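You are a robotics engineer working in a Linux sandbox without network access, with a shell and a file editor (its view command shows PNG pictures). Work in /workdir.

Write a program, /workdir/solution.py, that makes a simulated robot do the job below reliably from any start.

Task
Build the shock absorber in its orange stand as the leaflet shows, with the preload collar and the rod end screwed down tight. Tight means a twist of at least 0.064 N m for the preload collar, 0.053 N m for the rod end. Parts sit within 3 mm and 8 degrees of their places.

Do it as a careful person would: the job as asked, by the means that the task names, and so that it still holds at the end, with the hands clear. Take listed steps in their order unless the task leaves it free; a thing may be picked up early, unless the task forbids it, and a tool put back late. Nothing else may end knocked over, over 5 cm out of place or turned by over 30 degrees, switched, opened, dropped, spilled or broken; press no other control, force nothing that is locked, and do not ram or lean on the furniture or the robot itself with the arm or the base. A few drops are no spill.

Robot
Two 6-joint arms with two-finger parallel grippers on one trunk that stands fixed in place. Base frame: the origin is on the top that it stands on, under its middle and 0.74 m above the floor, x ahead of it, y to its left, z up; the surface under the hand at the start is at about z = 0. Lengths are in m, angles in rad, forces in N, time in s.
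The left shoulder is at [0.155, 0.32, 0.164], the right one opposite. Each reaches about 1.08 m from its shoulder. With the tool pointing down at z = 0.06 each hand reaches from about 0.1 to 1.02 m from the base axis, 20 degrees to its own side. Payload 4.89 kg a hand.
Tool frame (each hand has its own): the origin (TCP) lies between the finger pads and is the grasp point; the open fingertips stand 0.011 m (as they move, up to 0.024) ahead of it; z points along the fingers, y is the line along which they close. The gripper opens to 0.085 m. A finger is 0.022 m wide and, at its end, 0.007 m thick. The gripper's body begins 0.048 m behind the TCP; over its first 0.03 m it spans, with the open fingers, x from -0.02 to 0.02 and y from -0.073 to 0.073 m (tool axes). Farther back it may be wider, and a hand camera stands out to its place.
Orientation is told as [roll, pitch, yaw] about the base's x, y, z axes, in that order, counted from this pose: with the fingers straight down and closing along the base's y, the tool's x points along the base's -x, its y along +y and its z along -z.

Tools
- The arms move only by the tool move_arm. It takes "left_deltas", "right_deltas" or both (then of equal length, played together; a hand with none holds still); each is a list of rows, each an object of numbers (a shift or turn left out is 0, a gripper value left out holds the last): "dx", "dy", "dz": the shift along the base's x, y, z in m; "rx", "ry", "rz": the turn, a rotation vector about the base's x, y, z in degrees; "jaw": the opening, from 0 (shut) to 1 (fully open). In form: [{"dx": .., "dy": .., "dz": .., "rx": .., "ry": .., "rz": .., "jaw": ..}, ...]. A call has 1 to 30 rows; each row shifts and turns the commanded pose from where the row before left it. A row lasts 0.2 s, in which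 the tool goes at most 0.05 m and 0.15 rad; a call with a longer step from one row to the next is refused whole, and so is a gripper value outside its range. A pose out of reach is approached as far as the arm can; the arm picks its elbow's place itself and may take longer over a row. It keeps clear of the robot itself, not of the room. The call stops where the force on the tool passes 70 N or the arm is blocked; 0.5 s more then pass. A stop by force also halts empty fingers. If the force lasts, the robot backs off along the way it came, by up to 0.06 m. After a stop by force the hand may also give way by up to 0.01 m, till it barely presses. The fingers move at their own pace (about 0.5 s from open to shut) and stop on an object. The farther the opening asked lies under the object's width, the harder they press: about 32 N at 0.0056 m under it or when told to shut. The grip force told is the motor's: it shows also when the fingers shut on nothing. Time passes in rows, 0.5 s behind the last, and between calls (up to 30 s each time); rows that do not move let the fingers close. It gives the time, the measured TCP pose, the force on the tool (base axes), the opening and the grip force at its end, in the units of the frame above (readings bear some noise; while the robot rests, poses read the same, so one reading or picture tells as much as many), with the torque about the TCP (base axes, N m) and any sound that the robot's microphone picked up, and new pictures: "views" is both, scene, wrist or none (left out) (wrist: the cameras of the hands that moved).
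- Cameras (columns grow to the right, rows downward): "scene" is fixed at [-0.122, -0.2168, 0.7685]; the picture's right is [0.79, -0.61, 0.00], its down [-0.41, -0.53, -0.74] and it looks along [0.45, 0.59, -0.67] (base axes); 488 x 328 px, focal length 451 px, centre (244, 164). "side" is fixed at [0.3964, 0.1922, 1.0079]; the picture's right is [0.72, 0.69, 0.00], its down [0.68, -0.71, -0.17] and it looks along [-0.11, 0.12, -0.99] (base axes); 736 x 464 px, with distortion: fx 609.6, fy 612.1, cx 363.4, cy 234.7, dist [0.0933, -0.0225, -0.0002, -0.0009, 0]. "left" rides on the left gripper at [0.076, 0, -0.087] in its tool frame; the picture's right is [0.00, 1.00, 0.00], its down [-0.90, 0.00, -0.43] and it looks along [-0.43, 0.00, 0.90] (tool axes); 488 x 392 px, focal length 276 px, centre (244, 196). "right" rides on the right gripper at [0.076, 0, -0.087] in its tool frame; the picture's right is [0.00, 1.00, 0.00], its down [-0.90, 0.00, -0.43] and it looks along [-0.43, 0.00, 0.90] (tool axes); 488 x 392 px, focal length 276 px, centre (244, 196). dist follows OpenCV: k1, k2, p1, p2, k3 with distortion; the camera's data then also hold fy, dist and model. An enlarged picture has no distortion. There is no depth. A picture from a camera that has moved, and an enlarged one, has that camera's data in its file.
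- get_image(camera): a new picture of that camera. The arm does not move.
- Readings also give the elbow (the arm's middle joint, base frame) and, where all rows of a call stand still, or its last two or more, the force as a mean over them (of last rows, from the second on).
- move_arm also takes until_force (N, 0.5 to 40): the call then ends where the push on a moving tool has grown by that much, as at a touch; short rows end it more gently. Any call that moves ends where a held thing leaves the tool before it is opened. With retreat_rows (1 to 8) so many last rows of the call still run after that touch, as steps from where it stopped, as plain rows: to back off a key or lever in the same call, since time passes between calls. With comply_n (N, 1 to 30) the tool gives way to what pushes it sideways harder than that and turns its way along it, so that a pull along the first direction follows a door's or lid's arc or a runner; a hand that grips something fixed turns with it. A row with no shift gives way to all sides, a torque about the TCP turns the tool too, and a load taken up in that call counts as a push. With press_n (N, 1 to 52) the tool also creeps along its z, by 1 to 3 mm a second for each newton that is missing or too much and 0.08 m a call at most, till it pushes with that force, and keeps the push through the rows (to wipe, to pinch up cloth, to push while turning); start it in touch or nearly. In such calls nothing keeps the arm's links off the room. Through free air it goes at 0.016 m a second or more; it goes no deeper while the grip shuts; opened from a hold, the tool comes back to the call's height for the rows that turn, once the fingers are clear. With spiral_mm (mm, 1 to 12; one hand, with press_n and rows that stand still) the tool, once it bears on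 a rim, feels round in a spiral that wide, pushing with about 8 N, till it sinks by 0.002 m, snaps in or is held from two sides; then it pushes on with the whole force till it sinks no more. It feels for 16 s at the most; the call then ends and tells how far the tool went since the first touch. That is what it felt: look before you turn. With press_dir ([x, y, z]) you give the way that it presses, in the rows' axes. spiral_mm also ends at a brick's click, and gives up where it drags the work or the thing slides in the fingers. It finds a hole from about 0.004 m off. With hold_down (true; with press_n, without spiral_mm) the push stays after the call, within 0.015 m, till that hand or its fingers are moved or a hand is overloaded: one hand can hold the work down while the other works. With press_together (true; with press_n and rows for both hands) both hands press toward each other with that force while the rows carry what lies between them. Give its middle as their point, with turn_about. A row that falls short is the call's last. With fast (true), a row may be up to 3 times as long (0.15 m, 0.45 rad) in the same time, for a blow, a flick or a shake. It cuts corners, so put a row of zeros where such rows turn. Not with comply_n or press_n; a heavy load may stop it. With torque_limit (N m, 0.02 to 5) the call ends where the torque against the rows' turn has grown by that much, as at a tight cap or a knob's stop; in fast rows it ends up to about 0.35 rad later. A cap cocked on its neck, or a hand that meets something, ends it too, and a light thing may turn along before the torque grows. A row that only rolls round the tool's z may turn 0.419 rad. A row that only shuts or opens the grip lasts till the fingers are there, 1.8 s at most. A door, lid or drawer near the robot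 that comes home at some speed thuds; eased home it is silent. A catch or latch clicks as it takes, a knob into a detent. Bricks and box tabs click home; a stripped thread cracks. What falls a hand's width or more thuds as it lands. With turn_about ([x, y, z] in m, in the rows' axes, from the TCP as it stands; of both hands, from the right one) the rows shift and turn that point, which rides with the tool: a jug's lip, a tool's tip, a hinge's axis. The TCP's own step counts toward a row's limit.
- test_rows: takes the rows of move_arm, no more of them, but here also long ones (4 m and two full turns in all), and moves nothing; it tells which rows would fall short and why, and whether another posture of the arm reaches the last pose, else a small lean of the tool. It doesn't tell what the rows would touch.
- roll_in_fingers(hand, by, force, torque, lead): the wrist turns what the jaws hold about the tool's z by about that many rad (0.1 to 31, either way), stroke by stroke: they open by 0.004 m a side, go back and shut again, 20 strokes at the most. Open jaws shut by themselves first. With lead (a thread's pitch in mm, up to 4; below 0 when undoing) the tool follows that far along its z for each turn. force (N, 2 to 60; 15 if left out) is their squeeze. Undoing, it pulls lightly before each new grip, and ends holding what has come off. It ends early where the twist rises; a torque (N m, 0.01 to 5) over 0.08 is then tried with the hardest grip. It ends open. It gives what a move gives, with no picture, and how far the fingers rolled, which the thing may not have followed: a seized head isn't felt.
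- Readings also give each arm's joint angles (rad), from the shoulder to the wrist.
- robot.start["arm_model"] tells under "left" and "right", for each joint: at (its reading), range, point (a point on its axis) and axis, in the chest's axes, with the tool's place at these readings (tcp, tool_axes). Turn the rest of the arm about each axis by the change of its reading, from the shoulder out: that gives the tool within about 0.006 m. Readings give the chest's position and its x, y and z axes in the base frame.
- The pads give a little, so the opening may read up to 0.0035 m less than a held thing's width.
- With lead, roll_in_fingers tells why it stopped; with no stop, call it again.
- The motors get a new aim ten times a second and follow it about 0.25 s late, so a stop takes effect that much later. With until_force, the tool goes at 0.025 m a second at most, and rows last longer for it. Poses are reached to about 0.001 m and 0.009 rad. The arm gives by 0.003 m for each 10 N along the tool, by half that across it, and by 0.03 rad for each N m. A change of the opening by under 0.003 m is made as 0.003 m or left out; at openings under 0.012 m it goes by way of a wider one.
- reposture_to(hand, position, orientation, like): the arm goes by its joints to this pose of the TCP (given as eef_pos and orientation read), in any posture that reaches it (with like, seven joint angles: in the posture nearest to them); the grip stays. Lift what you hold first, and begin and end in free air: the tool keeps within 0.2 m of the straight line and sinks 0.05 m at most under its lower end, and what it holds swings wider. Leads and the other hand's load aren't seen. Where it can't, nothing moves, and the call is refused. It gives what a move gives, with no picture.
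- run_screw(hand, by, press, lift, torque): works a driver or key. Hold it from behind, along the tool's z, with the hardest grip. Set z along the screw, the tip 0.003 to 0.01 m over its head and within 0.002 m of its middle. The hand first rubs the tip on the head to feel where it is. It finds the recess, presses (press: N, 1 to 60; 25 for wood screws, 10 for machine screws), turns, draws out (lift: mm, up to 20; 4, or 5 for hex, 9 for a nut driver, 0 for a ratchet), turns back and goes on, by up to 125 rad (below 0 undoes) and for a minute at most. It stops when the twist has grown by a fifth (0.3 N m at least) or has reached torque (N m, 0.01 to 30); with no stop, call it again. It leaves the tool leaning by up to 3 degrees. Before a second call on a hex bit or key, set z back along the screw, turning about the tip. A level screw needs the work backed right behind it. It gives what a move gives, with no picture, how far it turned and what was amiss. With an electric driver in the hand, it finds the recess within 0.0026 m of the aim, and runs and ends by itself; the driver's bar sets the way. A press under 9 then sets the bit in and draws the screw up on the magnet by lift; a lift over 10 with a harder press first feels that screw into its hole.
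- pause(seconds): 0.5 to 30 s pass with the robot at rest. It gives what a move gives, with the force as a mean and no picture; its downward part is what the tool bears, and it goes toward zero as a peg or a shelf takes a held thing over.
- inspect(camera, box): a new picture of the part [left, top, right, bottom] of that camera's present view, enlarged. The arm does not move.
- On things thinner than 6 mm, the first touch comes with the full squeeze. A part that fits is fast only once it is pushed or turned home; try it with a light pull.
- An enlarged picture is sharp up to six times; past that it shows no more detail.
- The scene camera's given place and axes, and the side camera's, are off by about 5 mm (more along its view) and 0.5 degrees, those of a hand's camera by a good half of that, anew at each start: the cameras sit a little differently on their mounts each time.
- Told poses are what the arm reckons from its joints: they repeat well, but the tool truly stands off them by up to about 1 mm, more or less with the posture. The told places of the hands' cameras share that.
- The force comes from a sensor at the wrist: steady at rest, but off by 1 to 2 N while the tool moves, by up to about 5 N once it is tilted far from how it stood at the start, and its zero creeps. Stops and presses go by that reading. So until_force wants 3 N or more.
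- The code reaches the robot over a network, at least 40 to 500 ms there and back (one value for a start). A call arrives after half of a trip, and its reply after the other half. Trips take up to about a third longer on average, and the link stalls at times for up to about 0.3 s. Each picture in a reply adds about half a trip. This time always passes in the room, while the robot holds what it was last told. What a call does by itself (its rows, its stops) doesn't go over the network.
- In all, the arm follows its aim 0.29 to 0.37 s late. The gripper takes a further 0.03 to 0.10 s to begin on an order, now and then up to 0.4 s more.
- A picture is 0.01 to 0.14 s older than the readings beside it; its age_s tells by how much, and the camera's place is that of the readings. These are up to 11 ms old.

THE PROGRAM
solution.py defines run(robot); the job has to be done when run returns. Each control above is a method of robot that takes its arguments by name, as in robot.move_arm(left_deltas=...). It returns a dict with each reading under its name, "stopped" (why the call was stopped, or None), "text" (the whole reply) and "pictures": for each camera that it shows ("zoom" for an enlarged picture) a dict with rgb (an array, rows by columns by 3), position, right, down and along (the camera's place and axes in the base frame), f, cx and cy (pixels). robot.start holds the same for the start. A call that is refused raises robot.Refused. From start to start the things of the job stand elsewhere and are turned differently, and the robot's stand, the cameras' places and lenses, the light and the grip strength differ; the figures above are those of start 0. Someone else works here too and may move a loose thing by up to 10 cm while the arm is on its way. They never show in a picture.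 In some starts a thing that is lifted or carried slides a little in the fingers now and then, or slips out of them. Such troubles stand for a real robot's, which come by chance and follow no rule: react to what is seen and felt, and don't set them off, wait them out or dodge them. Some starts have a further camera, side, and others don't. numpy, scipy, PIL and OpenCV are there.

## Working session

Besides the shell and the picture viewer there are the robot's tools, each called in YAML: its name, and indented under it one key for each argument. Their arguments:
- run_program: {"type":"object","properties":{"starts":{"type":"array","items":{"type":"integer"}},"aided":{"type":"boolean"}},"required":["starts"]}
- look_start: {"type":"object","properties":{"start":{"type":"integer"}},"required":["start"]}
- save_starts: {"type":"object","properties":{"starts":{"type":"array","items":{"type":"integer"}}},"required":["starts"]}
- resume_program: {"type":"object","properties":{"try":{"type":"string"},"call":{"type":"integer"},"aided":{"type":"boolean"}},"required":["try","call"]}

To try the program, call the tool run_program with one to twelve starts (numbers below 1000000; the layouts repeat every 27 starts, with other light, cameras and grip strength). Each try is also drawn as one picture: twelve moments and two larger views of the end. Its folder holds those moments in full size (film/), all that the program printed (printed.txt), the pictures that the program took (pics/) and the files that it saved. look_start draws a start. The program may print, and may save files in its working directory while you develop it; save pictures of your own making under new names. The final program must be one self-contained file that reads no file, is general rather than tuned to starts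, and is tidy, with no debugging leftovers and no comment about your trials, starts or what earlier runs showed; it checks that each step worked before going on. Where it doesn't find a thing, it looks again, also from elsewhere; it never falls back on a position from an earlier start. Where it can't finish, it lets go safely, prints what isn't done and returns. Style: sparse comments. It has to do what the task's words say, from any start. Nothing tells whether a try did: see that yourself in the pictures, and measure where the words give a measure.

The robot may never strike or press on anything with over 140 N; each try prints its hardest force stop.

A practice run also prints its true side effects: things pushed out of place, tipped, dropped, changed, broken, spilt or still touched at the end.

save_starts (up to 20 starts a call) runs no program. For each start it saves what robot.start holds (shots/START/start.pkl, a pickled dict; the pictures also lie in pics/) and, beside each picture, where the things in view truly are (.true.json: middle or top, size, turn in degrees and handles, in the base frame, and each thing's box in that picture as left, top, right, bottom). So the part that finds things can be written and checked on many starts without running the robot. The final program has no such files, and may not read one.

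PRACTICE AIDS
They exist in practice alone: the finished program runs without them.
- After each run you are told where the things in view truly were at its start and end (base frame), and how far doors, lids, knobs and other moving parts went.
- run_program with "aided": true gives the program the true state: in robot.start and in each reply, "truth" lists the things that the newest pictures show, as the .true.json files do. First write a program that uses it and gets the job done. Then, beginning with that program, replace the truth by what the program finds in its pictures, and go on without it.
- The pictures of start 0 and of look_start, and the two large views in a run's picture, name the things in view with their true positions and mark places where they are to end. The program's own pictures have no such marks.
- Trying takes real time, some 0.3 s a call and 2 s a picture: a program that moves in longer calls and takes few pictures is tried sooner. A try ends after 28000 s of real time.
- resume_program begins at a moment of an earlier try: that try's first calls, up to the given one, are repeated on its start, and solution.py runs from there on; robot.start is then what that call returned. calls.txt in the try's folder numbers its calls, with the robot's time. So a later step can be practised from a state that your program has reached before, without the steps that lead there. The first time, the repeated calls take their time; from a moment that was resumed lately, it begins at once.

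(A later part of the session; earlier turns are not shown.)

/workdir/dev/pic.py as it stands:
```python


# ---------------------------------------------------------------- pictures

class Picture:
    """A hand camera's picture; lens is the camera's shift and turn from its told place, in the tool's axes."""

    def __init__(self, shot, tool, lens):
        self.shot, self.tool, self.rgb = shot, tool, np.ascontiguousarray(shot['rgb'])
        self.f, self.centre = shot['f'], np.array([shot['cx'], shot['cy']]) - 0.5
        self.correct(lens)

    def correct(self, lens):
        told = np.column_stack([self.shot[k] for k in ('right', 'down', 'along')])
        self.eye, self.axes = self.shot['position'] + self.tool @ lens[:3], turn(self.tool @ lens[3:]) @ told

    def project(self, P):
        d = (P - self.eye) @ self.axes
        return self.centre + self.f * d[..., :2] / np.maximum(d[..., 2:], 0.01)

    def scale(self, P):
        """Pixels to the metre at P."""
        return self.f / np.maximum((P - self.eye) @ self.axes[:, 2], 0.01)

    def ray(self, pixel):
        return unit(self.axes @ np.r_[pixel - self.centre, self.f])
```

```bash
cd /workdir && cat dv.py t1.py t3.py; cat summ.txt | head -60; ls runs
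```

```text
import pickle,sys,glob,numpy as np,cv2
def load(run): return pickle.load(open(glob.glob(f'/workdir/runs/{run}')[0]+'/data.pkl','rb'))
def sheet(ims,cols,sc,out='m.png',labels=None):
    ims=[cv2.resize(i,None,fx=sc,fy=sc,interpolation=cv2.INTER_AREA) for i in ims]
    h=max(i.shape[0] for i in ims);w=max(i.shape[1] for i in ims)
    M=np.zeros((h*((len(ims)+cols-1)//cols),w*cols,3),np.uint8)
    for k,i in enumerate(ims):
        if labels: cv2.putText(i,str(labels[k]),(3,13),0,.42,(255,255,0),1)
        M[k//cols*h:k//cols*h+i.shape[0],k%cols*w:k%cols*w+i.shape[1]]=i
    cv2.imwrite('/workdir/'+out,M[...,::-1])
from dv import *
src=''.join(open('dev/'+f).read() for f in('core.py','pic.py','chart.py','shape.py','arm.py')); exec(src)
STARTS=['027_start%d'%s for s in (28, 29, 30, 31, 35, 36, 40, 41, 44, 47, 49, 51)]
PC={'preload collar':('red',.015),'short spring':('yellow',.0135),'spring coupler':('white',.014),'bump stop':('green',.0065),'long spring':('blue',.016),'spring seat':('black',.014),'rod end':('black',.009)}
def robot_solids(d):
    out=list(MAST)
    for side,q in d['q'].items():
        k=links(side,q); out+=list(trunk(side))+[rod(a[0],b[0],r) for a,b,r in arm_rods(side,k)[:4 if side==d['side'] else 9]]
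    return out
def true_world(D):
    T=D[-1]['truth']; T={**T,**D[5]['truth']}
    S=np.array(T['shock body']['centre'])*[1,1,0]
    L=T['leaflet']; y=rad(L['yaw']); c=np.array(L['centre'])*[1,1,0]-.0965*level(y+np.pi/2)
    return T,S,(c-.21*level(y),c+.21*level(y))
def chart(d,hide):
    p=Picture(d['shot'],d['R'],np.zeros(6)); return Chart(p,d['jaw'],p.eye-p.ray(np.array([244,150.]))*p.eye[2]/p.ray(np.array([244,150.]))[2],robot_solids(d)+hide)
def draw(pic,pose,col=(255,0,255),im=None):
    im=pic.rgb.copy() if im is None else im
    for u in pic.project(pose.outline(pic)[0]): cv2.circle(im,(int(round(u[0]*8)),int(round(u[1]*8))),10,col,-1,cv2.LINE_AA,3)
    return im
BY={s.name:s for s in PARTS}
if __name__=='__main__':
  for r in STARTS:
    D=load(r); T,S,(a,b)=true_world(D)
    hide=[easel(a-[.005,0,0],b-[.005,0,0]),post(S,.017,.092),post(S,.005,.137),block(S+[1.38,0,0],0,1,3,3),block(S+[1.15,-1.45,0],0,1,1,.27)]
    C=[chart(d,hide) for d in D if d['tag']=='survey']
    line=r[9:]
    for n,(col,rr) in PC.items():
        sp=sorted([s for c in C for s in c.spots(col,rr)],key=lambda s:-s[0]); keep=[]
        for s in sp:
            if all(np.linalg.norm(s[1]-k[1])>.02 for k in keep) and abs(s[1][1]-S[1])<.45: keep.append(s)
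        e=[np.linalg.norm((k[1]-T[n]['centre'])[:2]) for k in keep]; i=int(np.argmin(e))
        other=max([k[0] for j,k in enumerate(keep) if j!=i]+[0])
        line+=' | %s #%d %.2f/%.2f %dmm'%(col[:3],i,keep[i][0],other,e[i]*1000)
    print(line)
from t1 import *
import time
res={}; ims=[];lab=[]
for r in STARTS:
    D=load(r)
    for d in D:
        t=d['tag'].split(' ',1)
        if t[0] not in('oblique','hover'): continue
        s=BY[t[1]]; pic=Picture(d['shot'],d['R'],np.zeros(6)); at=np.array(d['truth'][t[1]]['centre'])
        t0=time.time()
        H={'up':[resting(s,at,UP)],'down':[resting(s,at,-UP)],'lie':lying(s,at)}
        F={k:match(pic,v,.015) for k,v in H.items()}
        good=F['lie' if s is ROD_END else 'up']
        other=BY[{'spring seat':'rod end','rod end':'spring seat'}.get(t[1],'spring seat')]
        o=match(pic,[resting(other,at,UP)]+lying(other,at),.015).match
        res.setdefault(d['tag'],[]).append([F[k].match for k in H]+[o,1000*np.linalg.norm((good.middle-at)[:2]),time.time()-t0])
        if r[-2:] in('29','40','49') and t[0]=='oblique': ims.append(draw(pic,good)[40:350,70:420]); lab.append('%.2f'%good.match)
for k,v in sorted(res.items()):
    v=np.array(v); print('%-24s'%k,' '.join('%s %.2f-%.2f'%(n,v[:,i].min(),v[:,i].max()) for i,n in enumerate(['up','down','lie','other','err','t'])),'up-down %.2f'%(v[:,0]-v[:,1]).min())
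sheet(ims,7,.64,labels=lab)
== 0 ['scene', 'right', 'left', 'side'] [0.4322, 0.5884, 0.2948] [0.3829, 0.0641, 0.3296] [0.0, 0.0, 0.0] [0.0001, -0.0, 0.1642]
   bearing rack     [0.205, -0.13, 0.009] [0.122, 0.08, 0.017] -90.0 0 [0.0, 0.017]
   bump stop        [0.159, 0.261, 0.007] [0.013, 0.013, 0.013] -45.0 0 [0.0, 0.013]
   gearbox cover    [0.325, -0.128, 0.016] [0.144, 0.058, 0.033] -87.0 0 [0.0, 0.033]
   leaflet          [0.545, 0.451, 0.133] [0.42, 0.193, 0.265] -84.0 0 [0.0, 0.265]
   long spring      [0.368, 0.243, 0.023] [0.027, 0.027, 0.046] 59.0 0 [0.0, 0.046]
   peg stand        [0.31, 0.13, 0.009] [0.04, 0.04, 0.017] -90.0 0 [0.0, 0.017]
   preload collar   [0.2, 0.343, 0.006] [0.03, 0.03, 0.012] -35.0 0 [0.0, 0.013]
   rod end          [0.389, 0.289, 0.005] [0.012, 0.01, 0.027] 120.0 95 [-0.002, 0.011]
   shock body       [0.25, 0.32, 0.075] [0.024, 0.024, 0.121] -90.0 0 [0.014, 0.135]
   short spring     [0.317, 0.192, 0.009] [0.027, 0.027, 0.018] -175.0 0 [0.0, 0.018]
   spring coupler   [0.089, 0.308, 0.007] [0.028, 0.028, 0.013] 67.0 0 [0.0, 0.013]
   spring seat      [0.329, 0.316, 0.006] [0.028, 0.028, 0.012] -58.0 0 [0.0, 0.012]
== 1 ['scene', 'right', 'left', 'side'] [0.4668, 0.5078, 0.365] [0.3848, 0.0532, 0.2961] [0.0, 0.0, 0.0] [-0.0, 0.0, 0.1641]
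   bearing rack     [0.205, -0.18, 0.009] [0.122, 0.08, 0.017] -90.0 0 [0.0, 0.017]
   bump stop        [0.094, 0.249, 0.007] [0.013, 0.013, 0.013] -74.0 0 [0.0, 0.013]
   gearbox cover    [0.325, -0.178, 0.016] [0.144, 0.058, 0.033] -87.0 0 [0.0, 0.033]
   leaflet          [0.53, 0.405, 0.133] [0.42, 0.193, 0.265] -89.0 0 [0.0, 0.265]
   long spring      [0.376, 0.332, 0.023] [0.027, 0.027, 0.046] 156.0 0 [0.0, 0.046]
   peg stand        [0.31, 0.08, 0.009] [0.04, 0.04, 0.017] -90.0 0 [0.0, 0.017]
   preload collar   [0.245, 0.111, 0.006] [0.03, 0.03, 0.012] 142.0 0 [0.0, 0.013]
   rod end          [0.306, 0.353, 0.005] [0.012, 0.01, 0.027] 64.0 95 [-0.002, 0.011]
   shock body       [0.25, 0.27, 0.075] [0.024, 0.024, 0.121] -90.0 0 [0.014, 0.135]
   short spring     [0.204, 0.198, 0.009] [0.027, 0.027, 0.018] -9.0 0 [0.0, 0.018]
   spring coupler   [0.191, 0.343, 0.007] [0.028, 0.028, 0.013] 35.0 0 [0.0, 0.013]
   spring seat      [0.172, 0.046, 0.006] [0.028, 0.028, 0.012] -1.0 0 [0.0, 0.012]
== 2 ['scene', 'right', 'left', 'side'] [0.5537, -0.0894, 0.29] [0.4515, -0.5789, 0.2998] [0.0, 0.0, 0.0] [0.0001, -0.0, 0.1639]
   bearing rack     [0.255, -0.58, 0.009] [0.122, 0.08, 0.017] -90.0 0 [0.0, 0.017]
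   bump stop        [0.243, -0.208, 0.007] [0.013, 0.013, 0.013] 27.0 0 [0.0, 0.013]
   gearbox cover    [0.375, -0.578, 0.016] [0.144, 0.058, 0.033] -87.0 0 [0.0, 0.033]
   leaflet          [0.595, -0.08, 0.133] [0.42, 0.193, 0.265] -98.0 0 [0.0, 0.265]
   leaflet          [0.619, -0.82, 0.133] [0.42, 0.193, 0.265] -90.0 0 [0.0, 0.265]
   long spring      [0.261, 0.084, 0.023] [0.027, 0.027, 0.046] 160.0 0 [0.0, 0.046]
   peg stand        [0.36, -0.32, 0.009] [0.04, 0.04, 0.017] -90.0 0 [0.0, 0.017]
   preload collar   [0.358, -0.157, 0.006] [0.03, 0.03, 0.012] -23.0 0 [0.0, 0.013]
   rod end          [0.306, -0.282, 0.005] [0.012, 0.01, 0.027] -32.0 95 [-0.002, 0.011]
   shock body       [0.3, -0.13, 0.075] [0.024, 0.024, 0.121] -90.0 0 [0.014, 0.135]
   short spring     [0.412, -0.295, 0.009] [0.027, 0.027, 0.018] -180.0 0 [0.0, 0.018]
   spring coupler   [0.21, -0.1, 0.007] [0.028, 0.028, 0.013] 160.0 0 [0.0, 0.013]
   spring seat      [0.094, -0.065, 0.006] [0.028, 0.028, 0.012] 105.0 0 [0.0, 0.012]
== 3 ['scene', 'right', 'left', 'side'] [0.2787, 0.7595, 0.3755] [0.467, 0.0871, 0.3318] [0.0, 0.002, -0.002] [0.0, -0.0, 0.1638]
   bump stop        [0.271, 0.219, 0.007] [0.013, 0.013, 0.013] 48.0 0 [0.0, 0.013]
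   gearbox cover    [0.375, -0.178, 0.016] [0.144, 0.058, 0.033] -87.0 0 [0.0, 0.033]
   long spring      [0.186, 0.126, 0.023] [0.027, 0.027, 0.046] -132.0 0 [0.0, 0.046]
   peg stand        [0.36, 0.08, 0.009] [0.04, 0.04, 0.017] -90.0 0 [0.0, 0.017]
   preload collar   [0.297, 0.474, 0.006] [0.03, 0.03, 0.012] -66.0 0 [0.0, 0.013]
   rod end          [0.256, 0.35, 0.005] [0.012, 0.01, 0.027] 48.0 95 [-0.002, 0.011]
   shock body       [0.3, 0.27, 0.075] [0.024, 0.024, 0.121] -90.0 0 [0.014, 0.135]
   short spring     [0.374, 0.23, 0.009] [0.027, 0.027, 0.018] -121.0 0 [0.0, 0.018]
   spring coupler   [0.452, 0.263, 0.007] [0.028, 0.028, 0.013] 108.0 0 [0.0, 0.013]
   spring seat      [0.415, 0.083, 0.006] [0.028, 0.028, 0.012] 102.0 0 [0.0, 0.012]
== 4 ['scene', 'right', 'left', 'side'] [0.5599, 0.0338, 0.3402] [0.5752, -0.4531, 0.3921] [0.0, 0.0, 0.0] [-0.0, 0.0, 0.1641]
   bump stop        [0.32, 0.027, 0.007] [0.013, 0.013, 0.013] 12.0 0 [0.0, 0.013]
   gearbox cover    [0.375, -0.478, 0.016] [0.144, 0.058, 0.033] -87.0 0 [0.0, 0.033]
   leaflet          [0.619, -0.72, 0.133] [0.42, 0.193, 0.265] -90.0 0 [0.0, 0.265]
   leaflet          [0.627, 0.112, 0.133] [0.42, 0.193, 0.265] -90.0 0 [0.0, 0.265]
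   long spring      [0.454, -0.064, 0.023] [0.027, 0.027, 0.046] 18.0 0 [0.0, 0.046]
   preload collar   [0.23, -0.006, 0.006] [0.03, 0.03, 0.012] 78.0 0 [0.0, 0.013]
   rod end          [0.214, -0.117, 0.005] [0.012, 0.01, 0.027] -66.0 95 [-0.002, 0.011]
   shock body       [0.3, -0.03, 0.075] [0.024, 0.024, 0.121] -90.0 0 [0.014, 0.135]
003_start0
004_start18
005_start18
006_start18
007_start18
008_start18
009_start18
010_start18
011_start18
012_start0
012_start18
013_start18
014_start18
015_start18
016_start18
017_start18
018_start18
019_start18
020_start18
021_start18
022_start18
023_start18
024_start18
025_start18
026_start0
026_start5
027_start28
027_start29
027_start30
027_start31
027_start35
027_start36
027_start40
027_start41
027_start44
027_start47
027_start49
027_start51
```

View /workdir/start0/pics/000_scene.png

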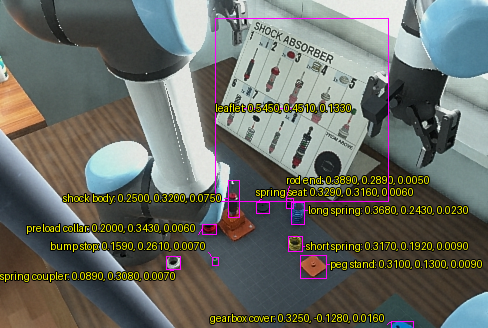

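View /workdir/m.png

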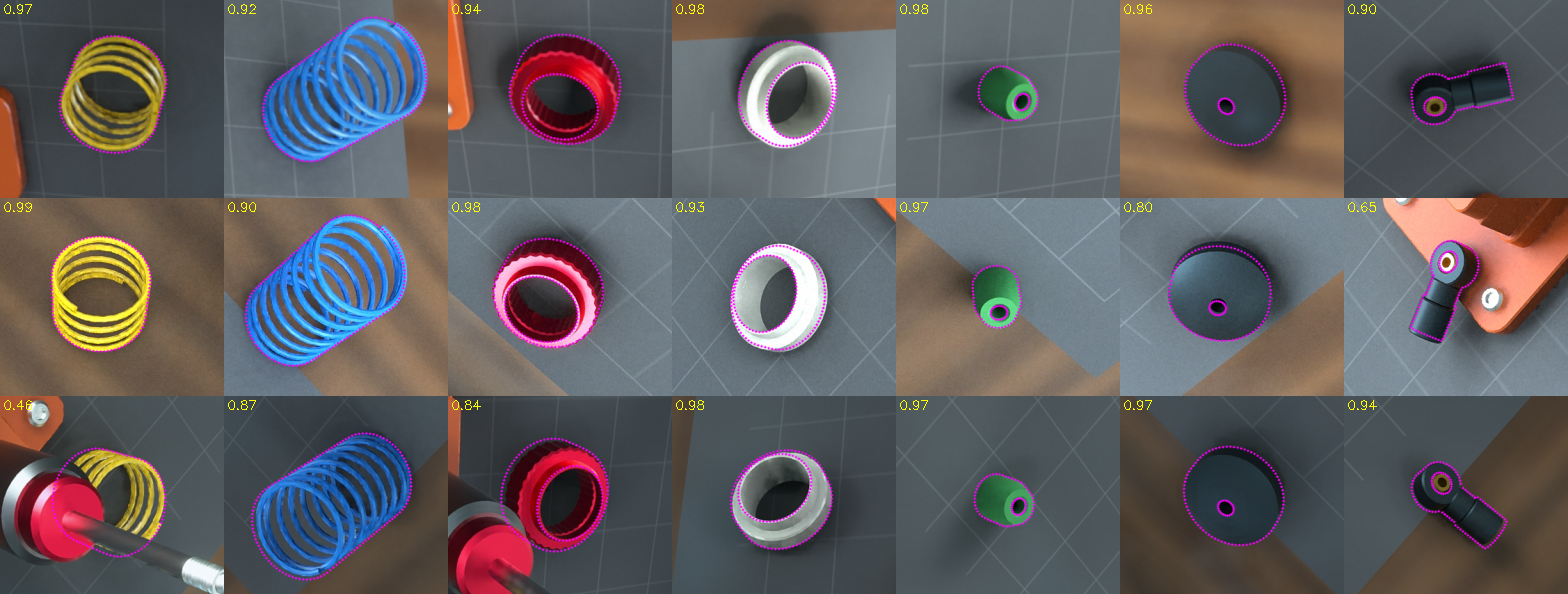

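```bash
cd /workdir && cat dev/xw.py; for f in e10 e17 e18; do echo "#### $f"; cat dev/$f.py; done; python3 t1.py
```

```text
SZ={'short spring':(.0135,.018),'long spring':(.0135,.046),'preload collar':(.015,.0125),'spring coupler':(.014,.013),'bump stop':(.0065,.013),'spring seat':(.014,.012),'rod end':(.013,.012)}
S=np.array([.3,-.13,0])
def truth(r): return {t['name']:t for t in r.get('truth',[])}
def tshow(r,*names):
    for n,t in truth(r).items():
        if n in names: print('   truth',n,t['centre'],'yaw',t['yaw'],'tilt',t['tilt'],t['foot_top_z'])
def base_solids():
    return [block(S,0,.031,.038,.007),block(S,0,.02,.02,.037),post(S,.012,.092),post(S,.002,.135),easel(np.array([.51,-.17,0]),np.array([.53,.26,0])),easel(np.array([.52,-.6,0]),np.array([.52,-1.1,0])),block(S+[1.4,0,0],0,1,3,.2),block(S+[.06,-.19,0],0,.02,.02,.017)]
def swing(A,P,ang,step=.12,dz=0,**kw):
    n=int(abs(ang)/step)+1
    poses=[(P+turn(UP*ang*t)@(A.cp-P)+UP*dz*t,turn(UP*ang*t)@A.cR) for t in np.arange(1,n+1)/n]
    return A.play(A.rows(poses),**kw)
def heading(A): return np.arctan2(A.R[1,0],A.R[0,0])
T0={'bump stop':[.33,.047,0],'long spring':[.451,-.238,0],'preload collar':[.281,-.256,0],'rod end':[.393,-.149,0],'short spring':[.194,.008,0],'spring coupler':[.198,-.14,0],'spring seat':[.335,-.404,0]}
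T0={k:np.array(v) for k,v in T0.items()}
ORDER=['preload collar','short spring','spring coupler','bump stop','long spring','spring seat','rod end']
GRIP={'preload collar':.001,'short spring':.003,'spring coupler':.001,'bump stop':.001,'long spring':.018,'spring seat':.001}
def space(L,Rr,name,jaw):
    i=ORDER.index(name)
    return Space('left',jaw,base_solids()+[post(T0[n],*SZ[n]) for n in ORDER[i+1:]]+[post(S,.015,[.04,.052,.066,.076,.105,.118,.13][i])],body_solids('right',Rr.q))
def rep(L,name,held,tag,n=3):
    L.play([{}]*n,views='wrist'); t=truth(L.r); c=t.get(name); b=t.get('shock body')
    print('%-6s'%tag,'at',L.p+L.R@held,'cmd %.4f'%(L.cp+L.R@held)[2],'h %.0f'%np.degrees(heading(L)),'F',L.F.round(1),'Mz %.2f'%(L.M+np.cross(L.p-S,L.F))[2],'w',L.w,'|',c and (c['centre'],c['yaw'],c['tilt'],c['foot_top_z']),'body',b and (b['centre'],b['yaw'],b['tilt']),L.note() or '')
def pick(L,Rr,name):
    d=2*SZ[name][0]; sp=space(L,Rr,name,d+.01); P=T0[name]
    best=[]
    for h in range(-180,180,10):
        R=tool_axes(rad(h),TILT); p=P+[0,0,GRIP[name]]-R@corner(d)
        a=sp.room_along([(p+z*UP,R) for z in (0,.01,.02,.03,.05)],tips=.001,hand=.003,floor=-.01)
        if a>0.003: best.append((abs(wrap(rad(h+130))),h))
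    R=tool_axes(rad(min(best)[1]),TILT); p=P+[0,0,GRIP[name]]-R@corner(d)
    tag=name.split()[-1]+name[0]
    L.go(sp,p+[0,0,.05],R,jaw=d+.01)
    L.line(p+[0,0,.006]); L.line(p,step=.002,until_force=4); L.play([{}]*2)
    save(tag+'_low',L.zoom(P,5))
    held=L.R.T@(P-L.p)
    L.jaw(d-.008); rep(L,name,held,'grip')
    L.line(L.cp+[0,0,.05]); rep(L,name,held,'lift'); save(tag+'_held',L.zoom(L.p+L.R@held,5))
    R=tool_axes(rad(-130),TILT)
    L.line(L.cp+[0,0,.1]); L.go(sp,S+[0,0,.15]-R@held,R)
    L.line(S+[0,0,.14]-R@held,R); rep(L,name,held,'over'); save(tag+'_over',L.zoom(L.p+L.R@held,5))
    return held,tag
def lower(L,name,held,zs,f=4):
    for z in zs:
        r=L.line(S+[0,0,z]-L.cR@held,step=.002,until_force=f); rep(L,name,held,'%.3f%s'%(z,'!' if r['stopped'] else ''))
        if r['stopped']: break
def where(L,name):
    L.play([{}],views='both'); c=truth(L.r).get(name)
    return c and np.array([*c['centre'][:2],c['centre'][2]-c['size'][2]/2])
def pick2(L,Rr,name):
    d=2*SZ[name][0]
    for attempt in range(6):
        sp=space(L,Rr,name,d+.01); P=T0[name]
        best=[]
        for h in range(-180,180,10):
            R=tool_axes(rad(h),TILT); p=P+[0,0,GRIP[name]]-R@corner(d)
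            a=sp.room_along([(p+z*UP,R) for z in (0,.01,.02,.03,.05)],tips=.001,hand=.003,floor=-.01)
            if a>0.003: best.append((abs(wrap(rad(h+130))),h))
        R=tool_axes(rad(min(best)[1]),TILT); p=P+[0,0,GRIP[name]]-R@corner(d)
        L.go(sp,p+[0,0,.06],R,jaw=d+.01)
        W=where(L,name); print(name,'seen',W,truth(L.r)[name]['tilt'],'t',L.r['t'])
        if np.linalg.norm((W-P)[:2])>.0008: T0[name]=W*[1,1,0]; continue
        L.line(p+[0,0,.006]); L.line(p,step=.002,until_force=4); L.play([{}]*2)
        held=L.R.T@(P-L.p)
        L.jaw(d-.008); rep(L,name,held,'grip')
        R=tool_axes(rad(-130),TILT)
        L.line(L.cp+[0,0,.15]); L.go(sp,S+[0,0,.15]-R@held,R)
        L.line(S+[0,0,.14]-R@held,R); rep(L,name,held,'over')
        if L.w<d-.004: T0[name]=where(L,name)*[1,1,0]; continue
        W=where(L,name)
        if np.linalg.norm(W-L.p-L.R@held)>.002: held=L.R.T@(W-L.p); print('slid',held); L.line(S+[0,0,.14]-R@held,R)
        return held,name.split()[-1]+name[0]
#### e10
def run(robot):
    L,Rr=Arm(robot,'left'),Arm(robot,'right')
    P=T0['rod end']
    sp=Space('left',.03,base_solids()+[post(S,.015,.13)],body_solids('right',Rr.q))
    L.line(L.cp+[0,0,.03])
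    for h,t,n in ((-151,38.6,'a'),(29,38.6,'b'),(119,-25,'c'),(-61,-25,'d'),(-151,-25,'e'),(29,-25,'f')):
        R=tool_axes(rad(h),rad(t)); p=P+[0,0,.02]-R@corner(.03)
        if t<0: p=P+[0,0,.04]-level(rad(h))*(-.0)
        q=inverse('left',p,R)
        print(n,q if q is None else sp.room(np.array([q])))
        if q is None or sp.room(np.array([q]))[0]<0: continue
        L.go(sp,p,R,jaw=.05); L.play([{}]*2)
        save('re_'+n,L.zoom(P+[0,0,.005],6))
    for h,n in ((-180,'g'),(-90,'h'),(90,'i'),(0,'j')):
        R=tool_axes(rad(h),rad(-45)); p=S+[0,0,.155]
        q=inverse('left',p,R)
        print(n,q if q is None else sp.room(np.array([q])))
        if q is None or sp.room(np.array([q]))[0]<-.006: continue
        L.go(sp,p,R,jaw=.085); L.play([{}]*2)
        save('re_'+n,L.zoom(S+[0,0,.13],6)); save('re_'+n+'2',L.zoom(S+[0,0,.08],2))
#### e17
HP=0
def run(robot):
    L,Rr=Arm(robot,'left'),Arm(robot,'right')
    if robot.start['t']<1: Rr.follow(Space('right',.085,base_solids(),body_solids('left',L.q)).path(Rr.q,Q_PARK))
    L.line(L.cp+[0,0,.03])
    name='rod end'
    sp=Space('left',.02,base_solids()+[post(S,.015,.13)],body_solids('right',Rr.q))
    d=level(rad(119)); P=T0[name]
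    mouth=P+.0135*d+[0,0,.0057]
    R=tool_axes(rad(119),rad(33)); p=P+.008*d+[0,0,.001]-R@corner(.0096)
    L.go(sp,p+[0,0,.04],R,jaw=.02); print(where(L,name))
    L.line(p+[0,0,.006]); L.line(p,step=.002,until_force=4); L.play([{}]*2)
    held=L.R.T@(mouth-L.p)
    L.jaw(0); rep(L,name,held,'grip')
    L.line(L.cp+[0,0,.05]); assert L.w>.005
    R=tool_axes(rad(HP),rad(-62))
    L.go(sp,S+[0,0,.17]-R@held,R)
    L.line(S+[0,0,.14]-R@held,R); rep(L,name,held,'over')
    c=np.array(truth(L.r)[name]['centre']); held=held+L.R.T@((c-L.p-L.R@held)*[1,1,0]); L.line(S+[0,0,.14]-R@held,R)
    lower(L,name,held,(.134,.12))
    assert L.w>.005; L.jaw(.02)
    L.line(L.cp-.05*L.R[:,2]); rep(L,name,held,'away')
    held=np.array([0,0,.0236])
    sp=Space('left',.02,base_solids()+[post(S,.015,.13),post(S,.006,.16)],body_solids('right',Rr.q))
    R=tool_axes(rad(HP-90 if HP<30 else HP-270),0)
    L.line(L.cp+[0,0,.03])
    L.go(sp,S+[0,0,.18]-R@held,R,jaw=.022)
    L.line(S+[0,0,.15]-R@held,R,step=.003,until_force=4)
    def r2(tag):
        m=L.M[2]; L.play([{}]*2,views='wrist'); t=truth(L.r); c=t[name]; b=t.get('shock body')
        print(tag,'M',m,L.M[2],'w',L.w,c['yaw'],c['foot_top_z'],b and b['yaw'],L.note() or '')
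    for k in range(17):
        L.jaw(0)
        if k<11:
            swing(L,S,rad(-180),step=.3,dz=-.00035)
            if k in(0,3,9): r2(k)
        else:
            for i in range(6):
                swing(L,S,rad(-30),step=.1,dz=-.00035/6); r2((k,i))
                if L.w>.008: return
        L.jaw(.022)
        swing(L,S,rad(180),step=.4)
#### e18
def run(robot):
    L,Rr=Arm(robot,'left'),Arm(robot,'right')
    name='rod end'
    def r2(tag):
        m=L.M[2]; L.play([{}]*2,views='wrist'); t=truth(L.r); c=t[name]; b=t.get('shock body'); s=t.get('spring seat')
        print(tag,'M',m,L.M[2],'w',L.w,'g',L.g,c['yaw'],c['foot_top_z'],b and b['yaw'],s and (s['yaw'],s['foot_top_z']),L.note() or '')
    for k in range(3):
        L.jaw(.022)
        swing(L,S,rad(180),step=.4)
        L.jaw(0)
        for i in range(18):
            swing(L,S,rad(-10),step=.1,dz=-.00035/18); r2((k,i))
            if L.w>.009: return
28 | red #0 0.27/0.07 4mm | yel #0 0.12/0.02 4mm | whi #0 0.11/0.04 8mm | gre #0 0.26/0.03 3mm | blu #0 0.21/0.16 13mm | bla #0 0.29/0.22 4mm | bla #3 0.30/0.39 3mm
29 | red #0 0.26/0.06 3mm | yel #0 0.15/0.02 2mm | whi #0 0.12/0.04 4mm | gre #0 0.29/0.02 5mm | blu #1 0.12/0.17 4mm | bla #0 0.44/0.34 6mm | bla #2 0.33/0.48 4mm
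30 | red #0 0.31/0.08 4mm | yel #0 0.12/0.02 4mm | whi #0 0.13/0.07 9mm | gre #0 0.28/0.02 4mm | blu #2 0.09/0.13 8mm | bla #0 0.40/0.25 8mm | bla #1 0.36/0.45 8mm
31 | red #0 0.22/0.09 1mm | yel #0 0.16/0.02 5mm | whi #0 0.11/0.05 6mm | gre #0 0.29/0.04 4mm | blu #0 0.20/0.14 7mm | bla #0 0.41/0.26 4mm | bla #1 0.39/0.49 5mm
35 | red #0 0.26/0.08 1mm | yel #0 0.11/0.02 4mm | whi #0 0.10/0.06 11mm | gre #0 0.27/0.03 2mm | blu #0 0.18/0.15 4mm | bla #0 0.36/0.26 2mm | bla #3 0.32/0.40 5mm
36 | red #0 0.26/0.06 5mm | yel #0 0.13/0.02 9mm | whi #0 0.13/0.08 11mm | gre #0 0.26/0.03 11mm | blu #2 0.15/0.18 15mm | bla #0 0.32/0.21 5mm | bla #3 0.29/0.36 6mm
40 | red #0 0.27/0.08 4mm | yel #0 0.11/0.00 10mm | whi #0 0.11/0.03 1mm | gre #0 0.27/0.02 6mm | blu #1 0.12/0.12 12mm | bla #0 0.33/0.19 8mm | bla #2 0.30/0.38 6mm
41 | red #0 0.30/0.10 4mm | yel #0 0.14/0.00 9mm | whi #0 0.09/0.04 4mm | gre #0 0.22/0.00 8mm | blu #2 0.18/0.19 8mm | bla #0 0.32/0.23 9mm | bla #2 0.25/0.36 6mm
44 | red #0 0.26/0.06 5mm | yel #0 0.13/0.02 10mm | whi #0 0.12/0.08 11mm | gre #0 0.28/0.04 3mm | blu #0 0.16/0.16 3mm | bla #0 0.32/0.25 10mm | bla #2 0.33/0.37 8mm
47 | red #0 0.30/0.06 3mm | yel #0 0.13/0.02 2mm | whi #0 0.12/0.04 3mm | gre #0 0.24/0.02 2mm | blu #0 0.21/0.16 10mm | bla #0 0.27/0.22 5mm | bla #3 0.28/0.35 7mm
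49 | red #0 0.28/0.06 4mm | yel #0 0.14/0.02 2mm | whi #0 0.13/0.09 6mm | gre #0 0.28/0.03 1mm | blu #0 0.21/0.17 6mm | bla #0 0.32/0.22 5mm | bla #2 0.31/0.38 10mm
51 | red #0 0.27/0.09 2mm | yel #0 0.15/0.00 0mm | whi #0 0.14/0.04 5mm | gre #0 0.26/0.00 1mm | blu #0 0.18/0.15 7mm | bla #0 0.33/0.22 6mm | bla #2 0.30/0.40 5mm
```

```bash
cd /workdir && for f in e11 e12 e13; do echo "#### $f"; cat dev/$f.py; done; cat runs/013_start18/printed.txt | cut -c1-230 | tail -42; ls runs/014_start18 runs/016_start18
```

```text
#### e11
def run(robot):
    L,Rr=Arm(robot,'left'),Arm(robot,'right')
    name='rod end'
    sp=Space('left',.02,base_solids()+[post(S,.015,.13)],body_solids('right',Rr.q))
    L.line(L.cp+[0,0,.03])
    d=level(rad(119)); P=T0[name]
    mouth=P+.0135*d+[0,0,.0057]
    R=tool_axes(rad(119),rad(55)); p=P+.006*d+[0,0,.001]-R@corner(.0096)
    print(sp.room_along([(p+z*UP,R) for z in (0,.01,.02,.03,.05)],tips=.001,hand=.003,floor=-.01))
    L.go(sp,p+[0,0,.04],R,jaw=.02); print(where(L,name))
    L.line(p+[0,0,.006]); L.line(p,step=.002,until_force=4); L.play([{}]*2)
    save('r_low',L.zoom(P,6))
    held=L.R.T@(mouth-L.p)
    ax=L.R.T@(-d*np.cos(rad(5))-UP*np.sin(rad(5)))
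    print('held',held,ax)
    L.jaw(0); rep(L,name,held,'grip')
    L.line(L.cp+[0,0,.05]); rep(L,name,held,'lift');save('r_held',L.zoom(L.p+L.R@(held+.012*ax),6))
    R=tool_axes(rad(0),rad(-40)); print(R@ax)
    L.go(sp,S+[0,0,.17]-R@held,R)
    L.line(S+[0,0,.14]-R@held,R); rep(L,name,held,'over'); save('r_over',L.zoom(S+[0,0,.143],5))
    lower(L,name,held,(.134,.12))
    save('r_on',L.zoom(S+[0,0,.14],5))
    for i in range(4):
        swing(L,S,rad(-45),dz=-.0007/8); rep(L,name,held,'turn')
    L.jaw(.02); rep(L,name,held,'open'); save('r_open',L.zoom(S+[0,0,.14],5))
    L.line(L.cp-.05*L.R[:,2]); rep(L,name,held,'away'); save('r_away',L.zoom(S+[0,0,.14],6));save('r_away2',L.zoom(S+[0,0,.08],2))
#### e12
def run(robot):
    L,Rr=Arm(robot,'left'),Arm(robot,'right')
    name='rod end'; held=np.array([0,0,.0236])
    sp=Space('left',.02,base_solids()+[post(S,.015,.13),post(S,.006,.16)],body_solids('right',Rr.q))
    R=tool_axes(rad(-138),0)
    L.line(L.cp+[0,0,.03])
    L.go(sp,S+[0,0,.18]-R@held,R,jaw=.022); print(L.q)
    z=.15
    L.line(S+[0,0,z]-R@held,R,step=.003,until_force=4); rep(L,name,held,'down'); save('v0',L.zoom(S+[0,0,.145],5))
    for k in range(13):
        L.jaw(0); rep(L,name,held,'shut')
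        if k==0: save('v1',L.zoom(S+[0,0,.145],5))
        r=swing(L,S,rad(-180),step=.12,dz=-.00035,torque_limit=.1); z-=.00035; print(L.M,L.r['t']); rep(L,name,held,'turn'); print(L.M)
        L.jaw(.022); rep(L,name,held,'open'); print(L.M)
        if r['stopped']: break
        swing(L,S,rad(180),step=.14)
    L.line(L.cp+[0,0,.02]); rep(L,name,held,'up'); save('v2',L.zoom(S+[0,0,.14],5))
#### e13
def run(robot):
    L=Arm(robot,'left'); name='rod end'
    print(np.degrees(heading(L)),L.w)
    def r2(tag):
        m=L.M[2]; L.play([{}]*2,views='wrist'); t=truth(L.r); c=t[name]; b=t.get('shock body'); s=t.get('spring seat')
        print(tag,'h %.0f'%np.degrees(heading(L)),'M',m,L.M[2],'Fz',L.F[2],'w',L.w,c['yaw'],c['foot_top_z'],b and b['yaw'],s and (s['yaw'],s['foot_top_z']),L.note() or '')
    swing(L,S,rad(-110)); r2('a')
    for i in range(24):
        swing(L,S,rad(-6),step=.04); r2(i)
    for i in range(8):
        swing(L,S,rad(4),step=.04); r2('back')
0.090  at [ 0.3008 -0.1302  0.0904] cmd 0.0900 h -130 F [ 1.  -0.  -1.2] Mz -0.09 w 0.0263 | ([0.301, -0.131, 0.099], 167.0, 0, [0.09, 0.108]) body ([0.3, -0.13, 0.075], -92.0, 0) 
0.060  at [ 0.3007 -0.1297  0.0605] cmd 0.0600 h -130 F [ 1.4 -0.1 -1.2] Mz -0.16 w 0.0263 | ([0.301, -0.13, 0.07], 167.0, 0, [0.061, 0.079]) body ([0.3, -0.13, 0.075], -92.0, 0) 
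0.040  at [ 0.3001 -0.1304  0.0403] cmd 0.0400 h -130 F [ 0.8 -0.3 -0.4] Mz -0.12 w 0.0263 | ([0.3, -0.131, 0.049], 167.0, 0, [0.04, 0.058]) body ([0.3, -0.13, 0.075], -92.0, 0) 
open   at [ 0.3001 -0.1304  0.0403] cmd 0.0400 h -130 F [ 0.8 -0.3 -0.4] Mz -0.10 w 0.0377 | ([0.3, -0.131, 0.048], 168.0, 4, [0.038, 0.059]) body ([0.3, -0.13, 0.075], -92.0, 0) 
up     at [ 0.3002 -0.1299  0.1501] cmd 0.1500 h -130 F [ 1.3  0.1 -1.2] Mz -0.14 w 0.0377 | ([0.3, -0.131, 0.048], 168.0, 4, [0.038, 0.059]) body ([0.3, -0.13, 0.075], -92.0, 0) 
spring coupler
grip   at [ 0.198  -0.1399 -0.0001] cmd -0.0000 h -110 F [ 0.8 -0.1 -1.1] Mz -0.10 w 0.0278 | ([0.198, -0.141, 0.007], -76.0, 0, [0.0, 0.013]) body ([0.3, -0.13, 0.075], -92.0, 0) 
lift   at [ 0.1977 -0.1399  0.0498] cmd 0.0500 h -110 F [ 1.   0.2 -1.7] Mz -0.15 w 0.0278 | ([0.198, -0.141, 0.056], -76.0, 0, [0.05, 0.063]) body ([0.3, -0.13, 0.075], -92.0, 0) 
over   at [ 0.3    -0.1299  0.1403] cmd 0.1400 h -130 F [ 1.  -0.8 -1.3] Mz -0.15 w 0.0278 | ([0.304, -0.126, 0.152], -97.0, 0, [0.146, 0.159]) body ([0.3, -0.13, 0.075], -92.0, 0) 
0.090  at [ 0.3007 -0.1299  0.0902] cmd 0.0900 h -130 F [ 0.8 -0.5 -0.9] Mz -0.14 w 0.0278 | ([0.304, -0.126, 0.102], -97.0, 0, [0.096, 0.109]) body ([0.3, -0.13, 0.075], -92.0, 0) 
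0.070! at [ 0.3007 -0.1302  0.087 ] cmd 0.0870 h -130 F [ 1.2 -0.3 -1.4] Mz -0.13 w 0.0278 | ([0.304, -0.126, 0.099], -97.0, 0, [0.092, 0.105]) body ([0.3, -0.13, 0.075], -92.0, 0) 
open   at [ 0.3001 -0.1294  0.0865] cmd 0.0870 h -130 F [ 1.6 -0.7 -1.4] Mz -0.18 w 0.0381 | ([0.3, -0.13, 0.064], -90.0, 5, [0.056, 0.072]) body ([0.3, -0.13, 0.075], -92.0, 0) 
up     at [ 0.2994 -0.1295  0.1499] cmd 0.1500 h -130 F [ 1.4 -0.4 -1.2] Mz -0.15 w 0.0381 | ([0.3, -0.13, 0.064], -90.0, 5, [0.056, 0.072]) body ([0.3, -0.13, 0.075], -92.0, 0) 
bump stop
grip   at [0.3301 0.047  0.0003] cmd 0.0004 h -130 F [ 1.6 -0.2 -0.4] Mz -0.37 w 0.0129 | ([0.33, 0.047, 0.007], -139.0, 0, [0.0, 0.013]) body ([0.3, -0.13, 0.075], -92.0, 0) 
lift   at [0.3298 0.0471 0.0498] cmd 0.0504 h -130 F [ 0.6 -0.2 -1.4] Mz -0.17 w 0.0129 | ([0.329, 0.047, 0.056], -139.0, 0, [0.05, 0.063]) body ([0.3, -0.13, 0.075], -92.0, 0) 
STOP t 278.4 p [0.3325 0.0517 0.1208] F [ 0.9 -0.3 -1.8] M [-0.04  0.22 -0.12] w 0.0056 g 0.0 stopped in row 3 (left hand): the held thing left the tool; the commanded pose is now the measured one ['stopped in row 3 (left hand): t
over   at [ 0.2998 -0.1299  0.1402] cmd 0.1400 h -130 F [ 0.7 -0.6 -1.2] Mz -0.10 w 0.0056 | ([0.322, 0.043, 0.007], -148.0, 0, [0.0, 0.013]) body ([0.3, -0.13, 0.075], -92.0, 0) 
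0.130  at [ 0.3001 -0.1298  0.1297] cmd 0.1300 h -130 F [ 0.9 -0.5 -1.1] Mz -0.11 w 0.0056 | ([0.322, 0.043, 0.007], -148.0, 0, [0.0, 0.013]) body ([0.3, -0.13, 0.075], -92.0, 0) 
0.120  at [ 0.3001 -0.1297  0.12  ] cmd 0.1200 h -130 F [ 1.5  0.  -0.8] Mz -0.14 w 0.0056 | ([0.322, 0.043, 0.007], -148.0, 0, [0.0, 0.013]) body ([0.3, -0.13, 0.075], -92.0, 0) 
0.100  at [ 0.3003 -0.13    0.0998] cmd 0.1000 h -130 F [ 0.9 -0.9 -1.4] Mz -0.15 w 0.0056 | ([0.322, 0.043, 0.007], -148.0, 0, [0.0, 0.013]) body ([0.3, -0.13, 0.075], -92.0, 0) 
0.085! at [ 0.3004 -0.1301  0.0922] cmd 0.0922 h -130 F [ 0.8 -0.4 -0.8] Mz -0.12 w 0.0056 | ([0.322, 0.043, 0.007], -148.0, 0, [0.0, 0.013]) body ([0.3, -0.13, 0.075], -92.0, 0) 
open   at [ 0.3004 -0.1301  0.0922] cmd 0.0922 h -130 F [ 0.7 -0.4 -1.2] Mz -0.13 w 0.0229 | ([0.322, 0.043, 0.007], -148.0, 0, [0.0, 0.013]) body ([0.3, -0.13, 0.075], -92.0, 0) 
up     at [ 0.2994 -0.1299  0.15  ] cmd 0.1500 h -130 F [ 0.6 -0.1 -1.9] Mz -0.08 w 0.0229 | ([0.322, 0.043, 0.007], -148.0, 0, [0.0, 0.013]) body ([0.3, -0.13, 0.075], -92.0, 0) 
long spring
grip   at [ 0.451  -0.2379  0.0001] cmd -0.0002 h -130 F [ 0.2 -0.4 -0.7] Mz -0.10 w 0.0266 | ([0.451, -0.238, 0.023], -110.0, 0, [0.0, 0.046]) body ([0.3, -0.13, 0.075], -92.0, 0) 
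lift   at [ 0.451  -0.2379  0.0495] cmd 0.0498 h -130 F [ 0.7 -0.6 -1.9] Mz -0.13 w 0.0266 | ([0.45, -0.238, 0.073], -110.0, 0, [0.05, 0.096]) body ([0.3, -0.13, 0.075], -92.0, 0) 
over   at [ 0.2998 -0.1299  0.1396] cmd 0.1400 h -130 F [ 1.  -0.1 -1.3] Mz -0.11 w 0.0266 | ([0.299, -0.13, 0.163], -110.0, 0, [0.14, 0.186]) body ([0.3, -0.13, 0.075], -92.0, 0) 
0.110  at [ 0.3002 -0.1302  0.1095] cmd 0.1100 h -130 F [ 0.7 -0.8 -0.6] Mz -0.09 w 0.0266 | ([0.3, -0.131, 0.133], -110.0, 0, [0.109, 0.156]) body ([0.3, -0.13, 0.075], -92.0, 0) 
0.080  at [ 0.3002 -0.1301  0.0796] cmd 0.0800 h -130 F [ 0.5 -0.3 -0.9] Mz -0.06 w 0.0266 | ([0.3, -0.131, 0.103], -110.0, 0, [0.08, 0.126]) body ([0.3, -0.13, 0.075], -92.0, 0) 
0.060! at [ 0.2997 -0.1295  0.0672] cmd 0.0672 h -130 F [ 0.7 -0.7 -1.2] Mz -0.14 w 0.0266 | ([0.299, -0.13, 0.09], -110.0, 0, [0.067, 0.113]) body ([0.3, -0.13, 0.075], -92.0, 0) 
open   at [ 0.2997 -0.1295  0.0671] cmd 0.0672 h -130 F [ 0.7 -0.7 -1.1] Mz -0.11 w 0.0374 | ([0.299, -0.13, 0.086], -110.0, 1, [0.063, 0.11]) body ([0.3, -0.13, 0.075], -92.0, 0) 
up     at [ 0.3002 -0.1296  0.1503] cmd 0.1500 h -130 F [ 1.1 -0.2 -1. ] Mz -0.11 w 0.0374 | ([0.299, -0.13, 0.086], -110.0, 1, [0.063, 0.11]) body ([0.3, -0.13, 0.075], -92.0, 0) 
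spring seat
grip   at [ 0.335  -0.404  -0.0001] cmd -0.0003 h -130 F [ 0.8 -0.6 -0.8] Mz 0.06 w 0.0285 | ([0.336, -0.404, 0.006], -38.0, 1, [0.0, 0.012]) body ([0.3, -0.13, 0.075], -92.0, 0) 
lift   at [ 0.335  -0.4036  0.05  ] cmd 0.0497 h -130 F [ 0.9 -0.1 -0.9] Mz 0.13 w 0.0285 | ([0.336, -0.404, 0.056], -38.0, 1, [0.05, 0.063]) body ([0.3, -0.13, 0.075], -92.0, 0) 
over   at [ 0.2999 -0.1307  0.1399] cmd 0.1400 h -130 F [ 0.5 -0.5 -0.6] Mz -0.10 w 0.0285 | ([0.3, -0.131, 0.146], -38.0, 1, [0.14, 0.152]) body ([0.3, -0.13, 0.075], -92.0, 0) 
0.130  at [ 0.3    -0.1308  0.1303] cmd 0.1300 h -130 F [ 0.7 -0.  -0.6] Mz -0.06 w 0.0285 | ([0.3, -0.131, 0.137], -38.0, 1, [0.13, 0.143]) body ([0.3, -0.13, 0.075], -92.0, 0) 
0.120  at [ 0.2999 -0.1307  0.1205] cmd 0.1200 h -130 F [ 0.4 -0.8 -1. ] Mz -0.10 w 0.0285 | ([0.3, -0.131, 0.127], -38.0, 1, [0.121, 0.133]) body ([0.3, -0.13, 0.075], -92.0, 0) 
0.105  at [ 0.2999 -0.1305  0.1057] cmd 0.1050 h -130 F [ 0.6 -0.2  0.3] Mz -0.11 w 0.0285 | ([0.3, -0.13, 0.112], -38.0, 1, [0.106, 0.118]) body ([0.3, -0.13, 0.075], -92.0, 0) 
open   at [ 0.3    -0.1303  0.1047] cmd 0.1050 h -130 F [ 0.2 -0.6 -1. ] Mz -0.07 w 0.0385 | ([0.3, -0.13, 0.112], -39.0, 1, [0.105, 0.118]) body ([0.3, -0.13, 0.075], -92.0, 0) 
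up     at [ 0.2997 -0.1301  0.1504] cmd 0.1500 h -130 F [ 0.3 -0.5 -1.4] Mz -0.08 w 0.0385 | ([0.3, -0.13, 0.112], -39.0, 1, [0.105, 0.118]) body ([0.3, -0.13, 0.075], -92.0, 0) 
runs/014_start18:
calls.txt
collarp_done.pkl
collarp_done.png
couplers_done.pkl
couplers_done.png
couplers_end.pkl
couplers_end.png
film
film.png
pics
printed.txt
seats_done.pkl
seats_done.png
seats_end.pkl
seats_end.png
solution.py
springl_done.pkl
springl_done.png
springl_end.pkl
springl_end.png
springs_done.pkl
springs_done.png
springs_end.pkl
springs_end.png
stopb_done.pkl
stopb_done.png
stopb_end.pkl
stopb_end.png

runs/016_start18:
calls.txt
film
film.png
pics
printed.txt
r_away.pkl
r_away.png
r_away2.pkl
r_away2.png
r_held.pkl
r_held.png
r_low.pkl
r_low.png
r_on.pkl
r_on.png
r_open.pkl
r_open.png
r_over.pkl
r_over.png
solution.py
```

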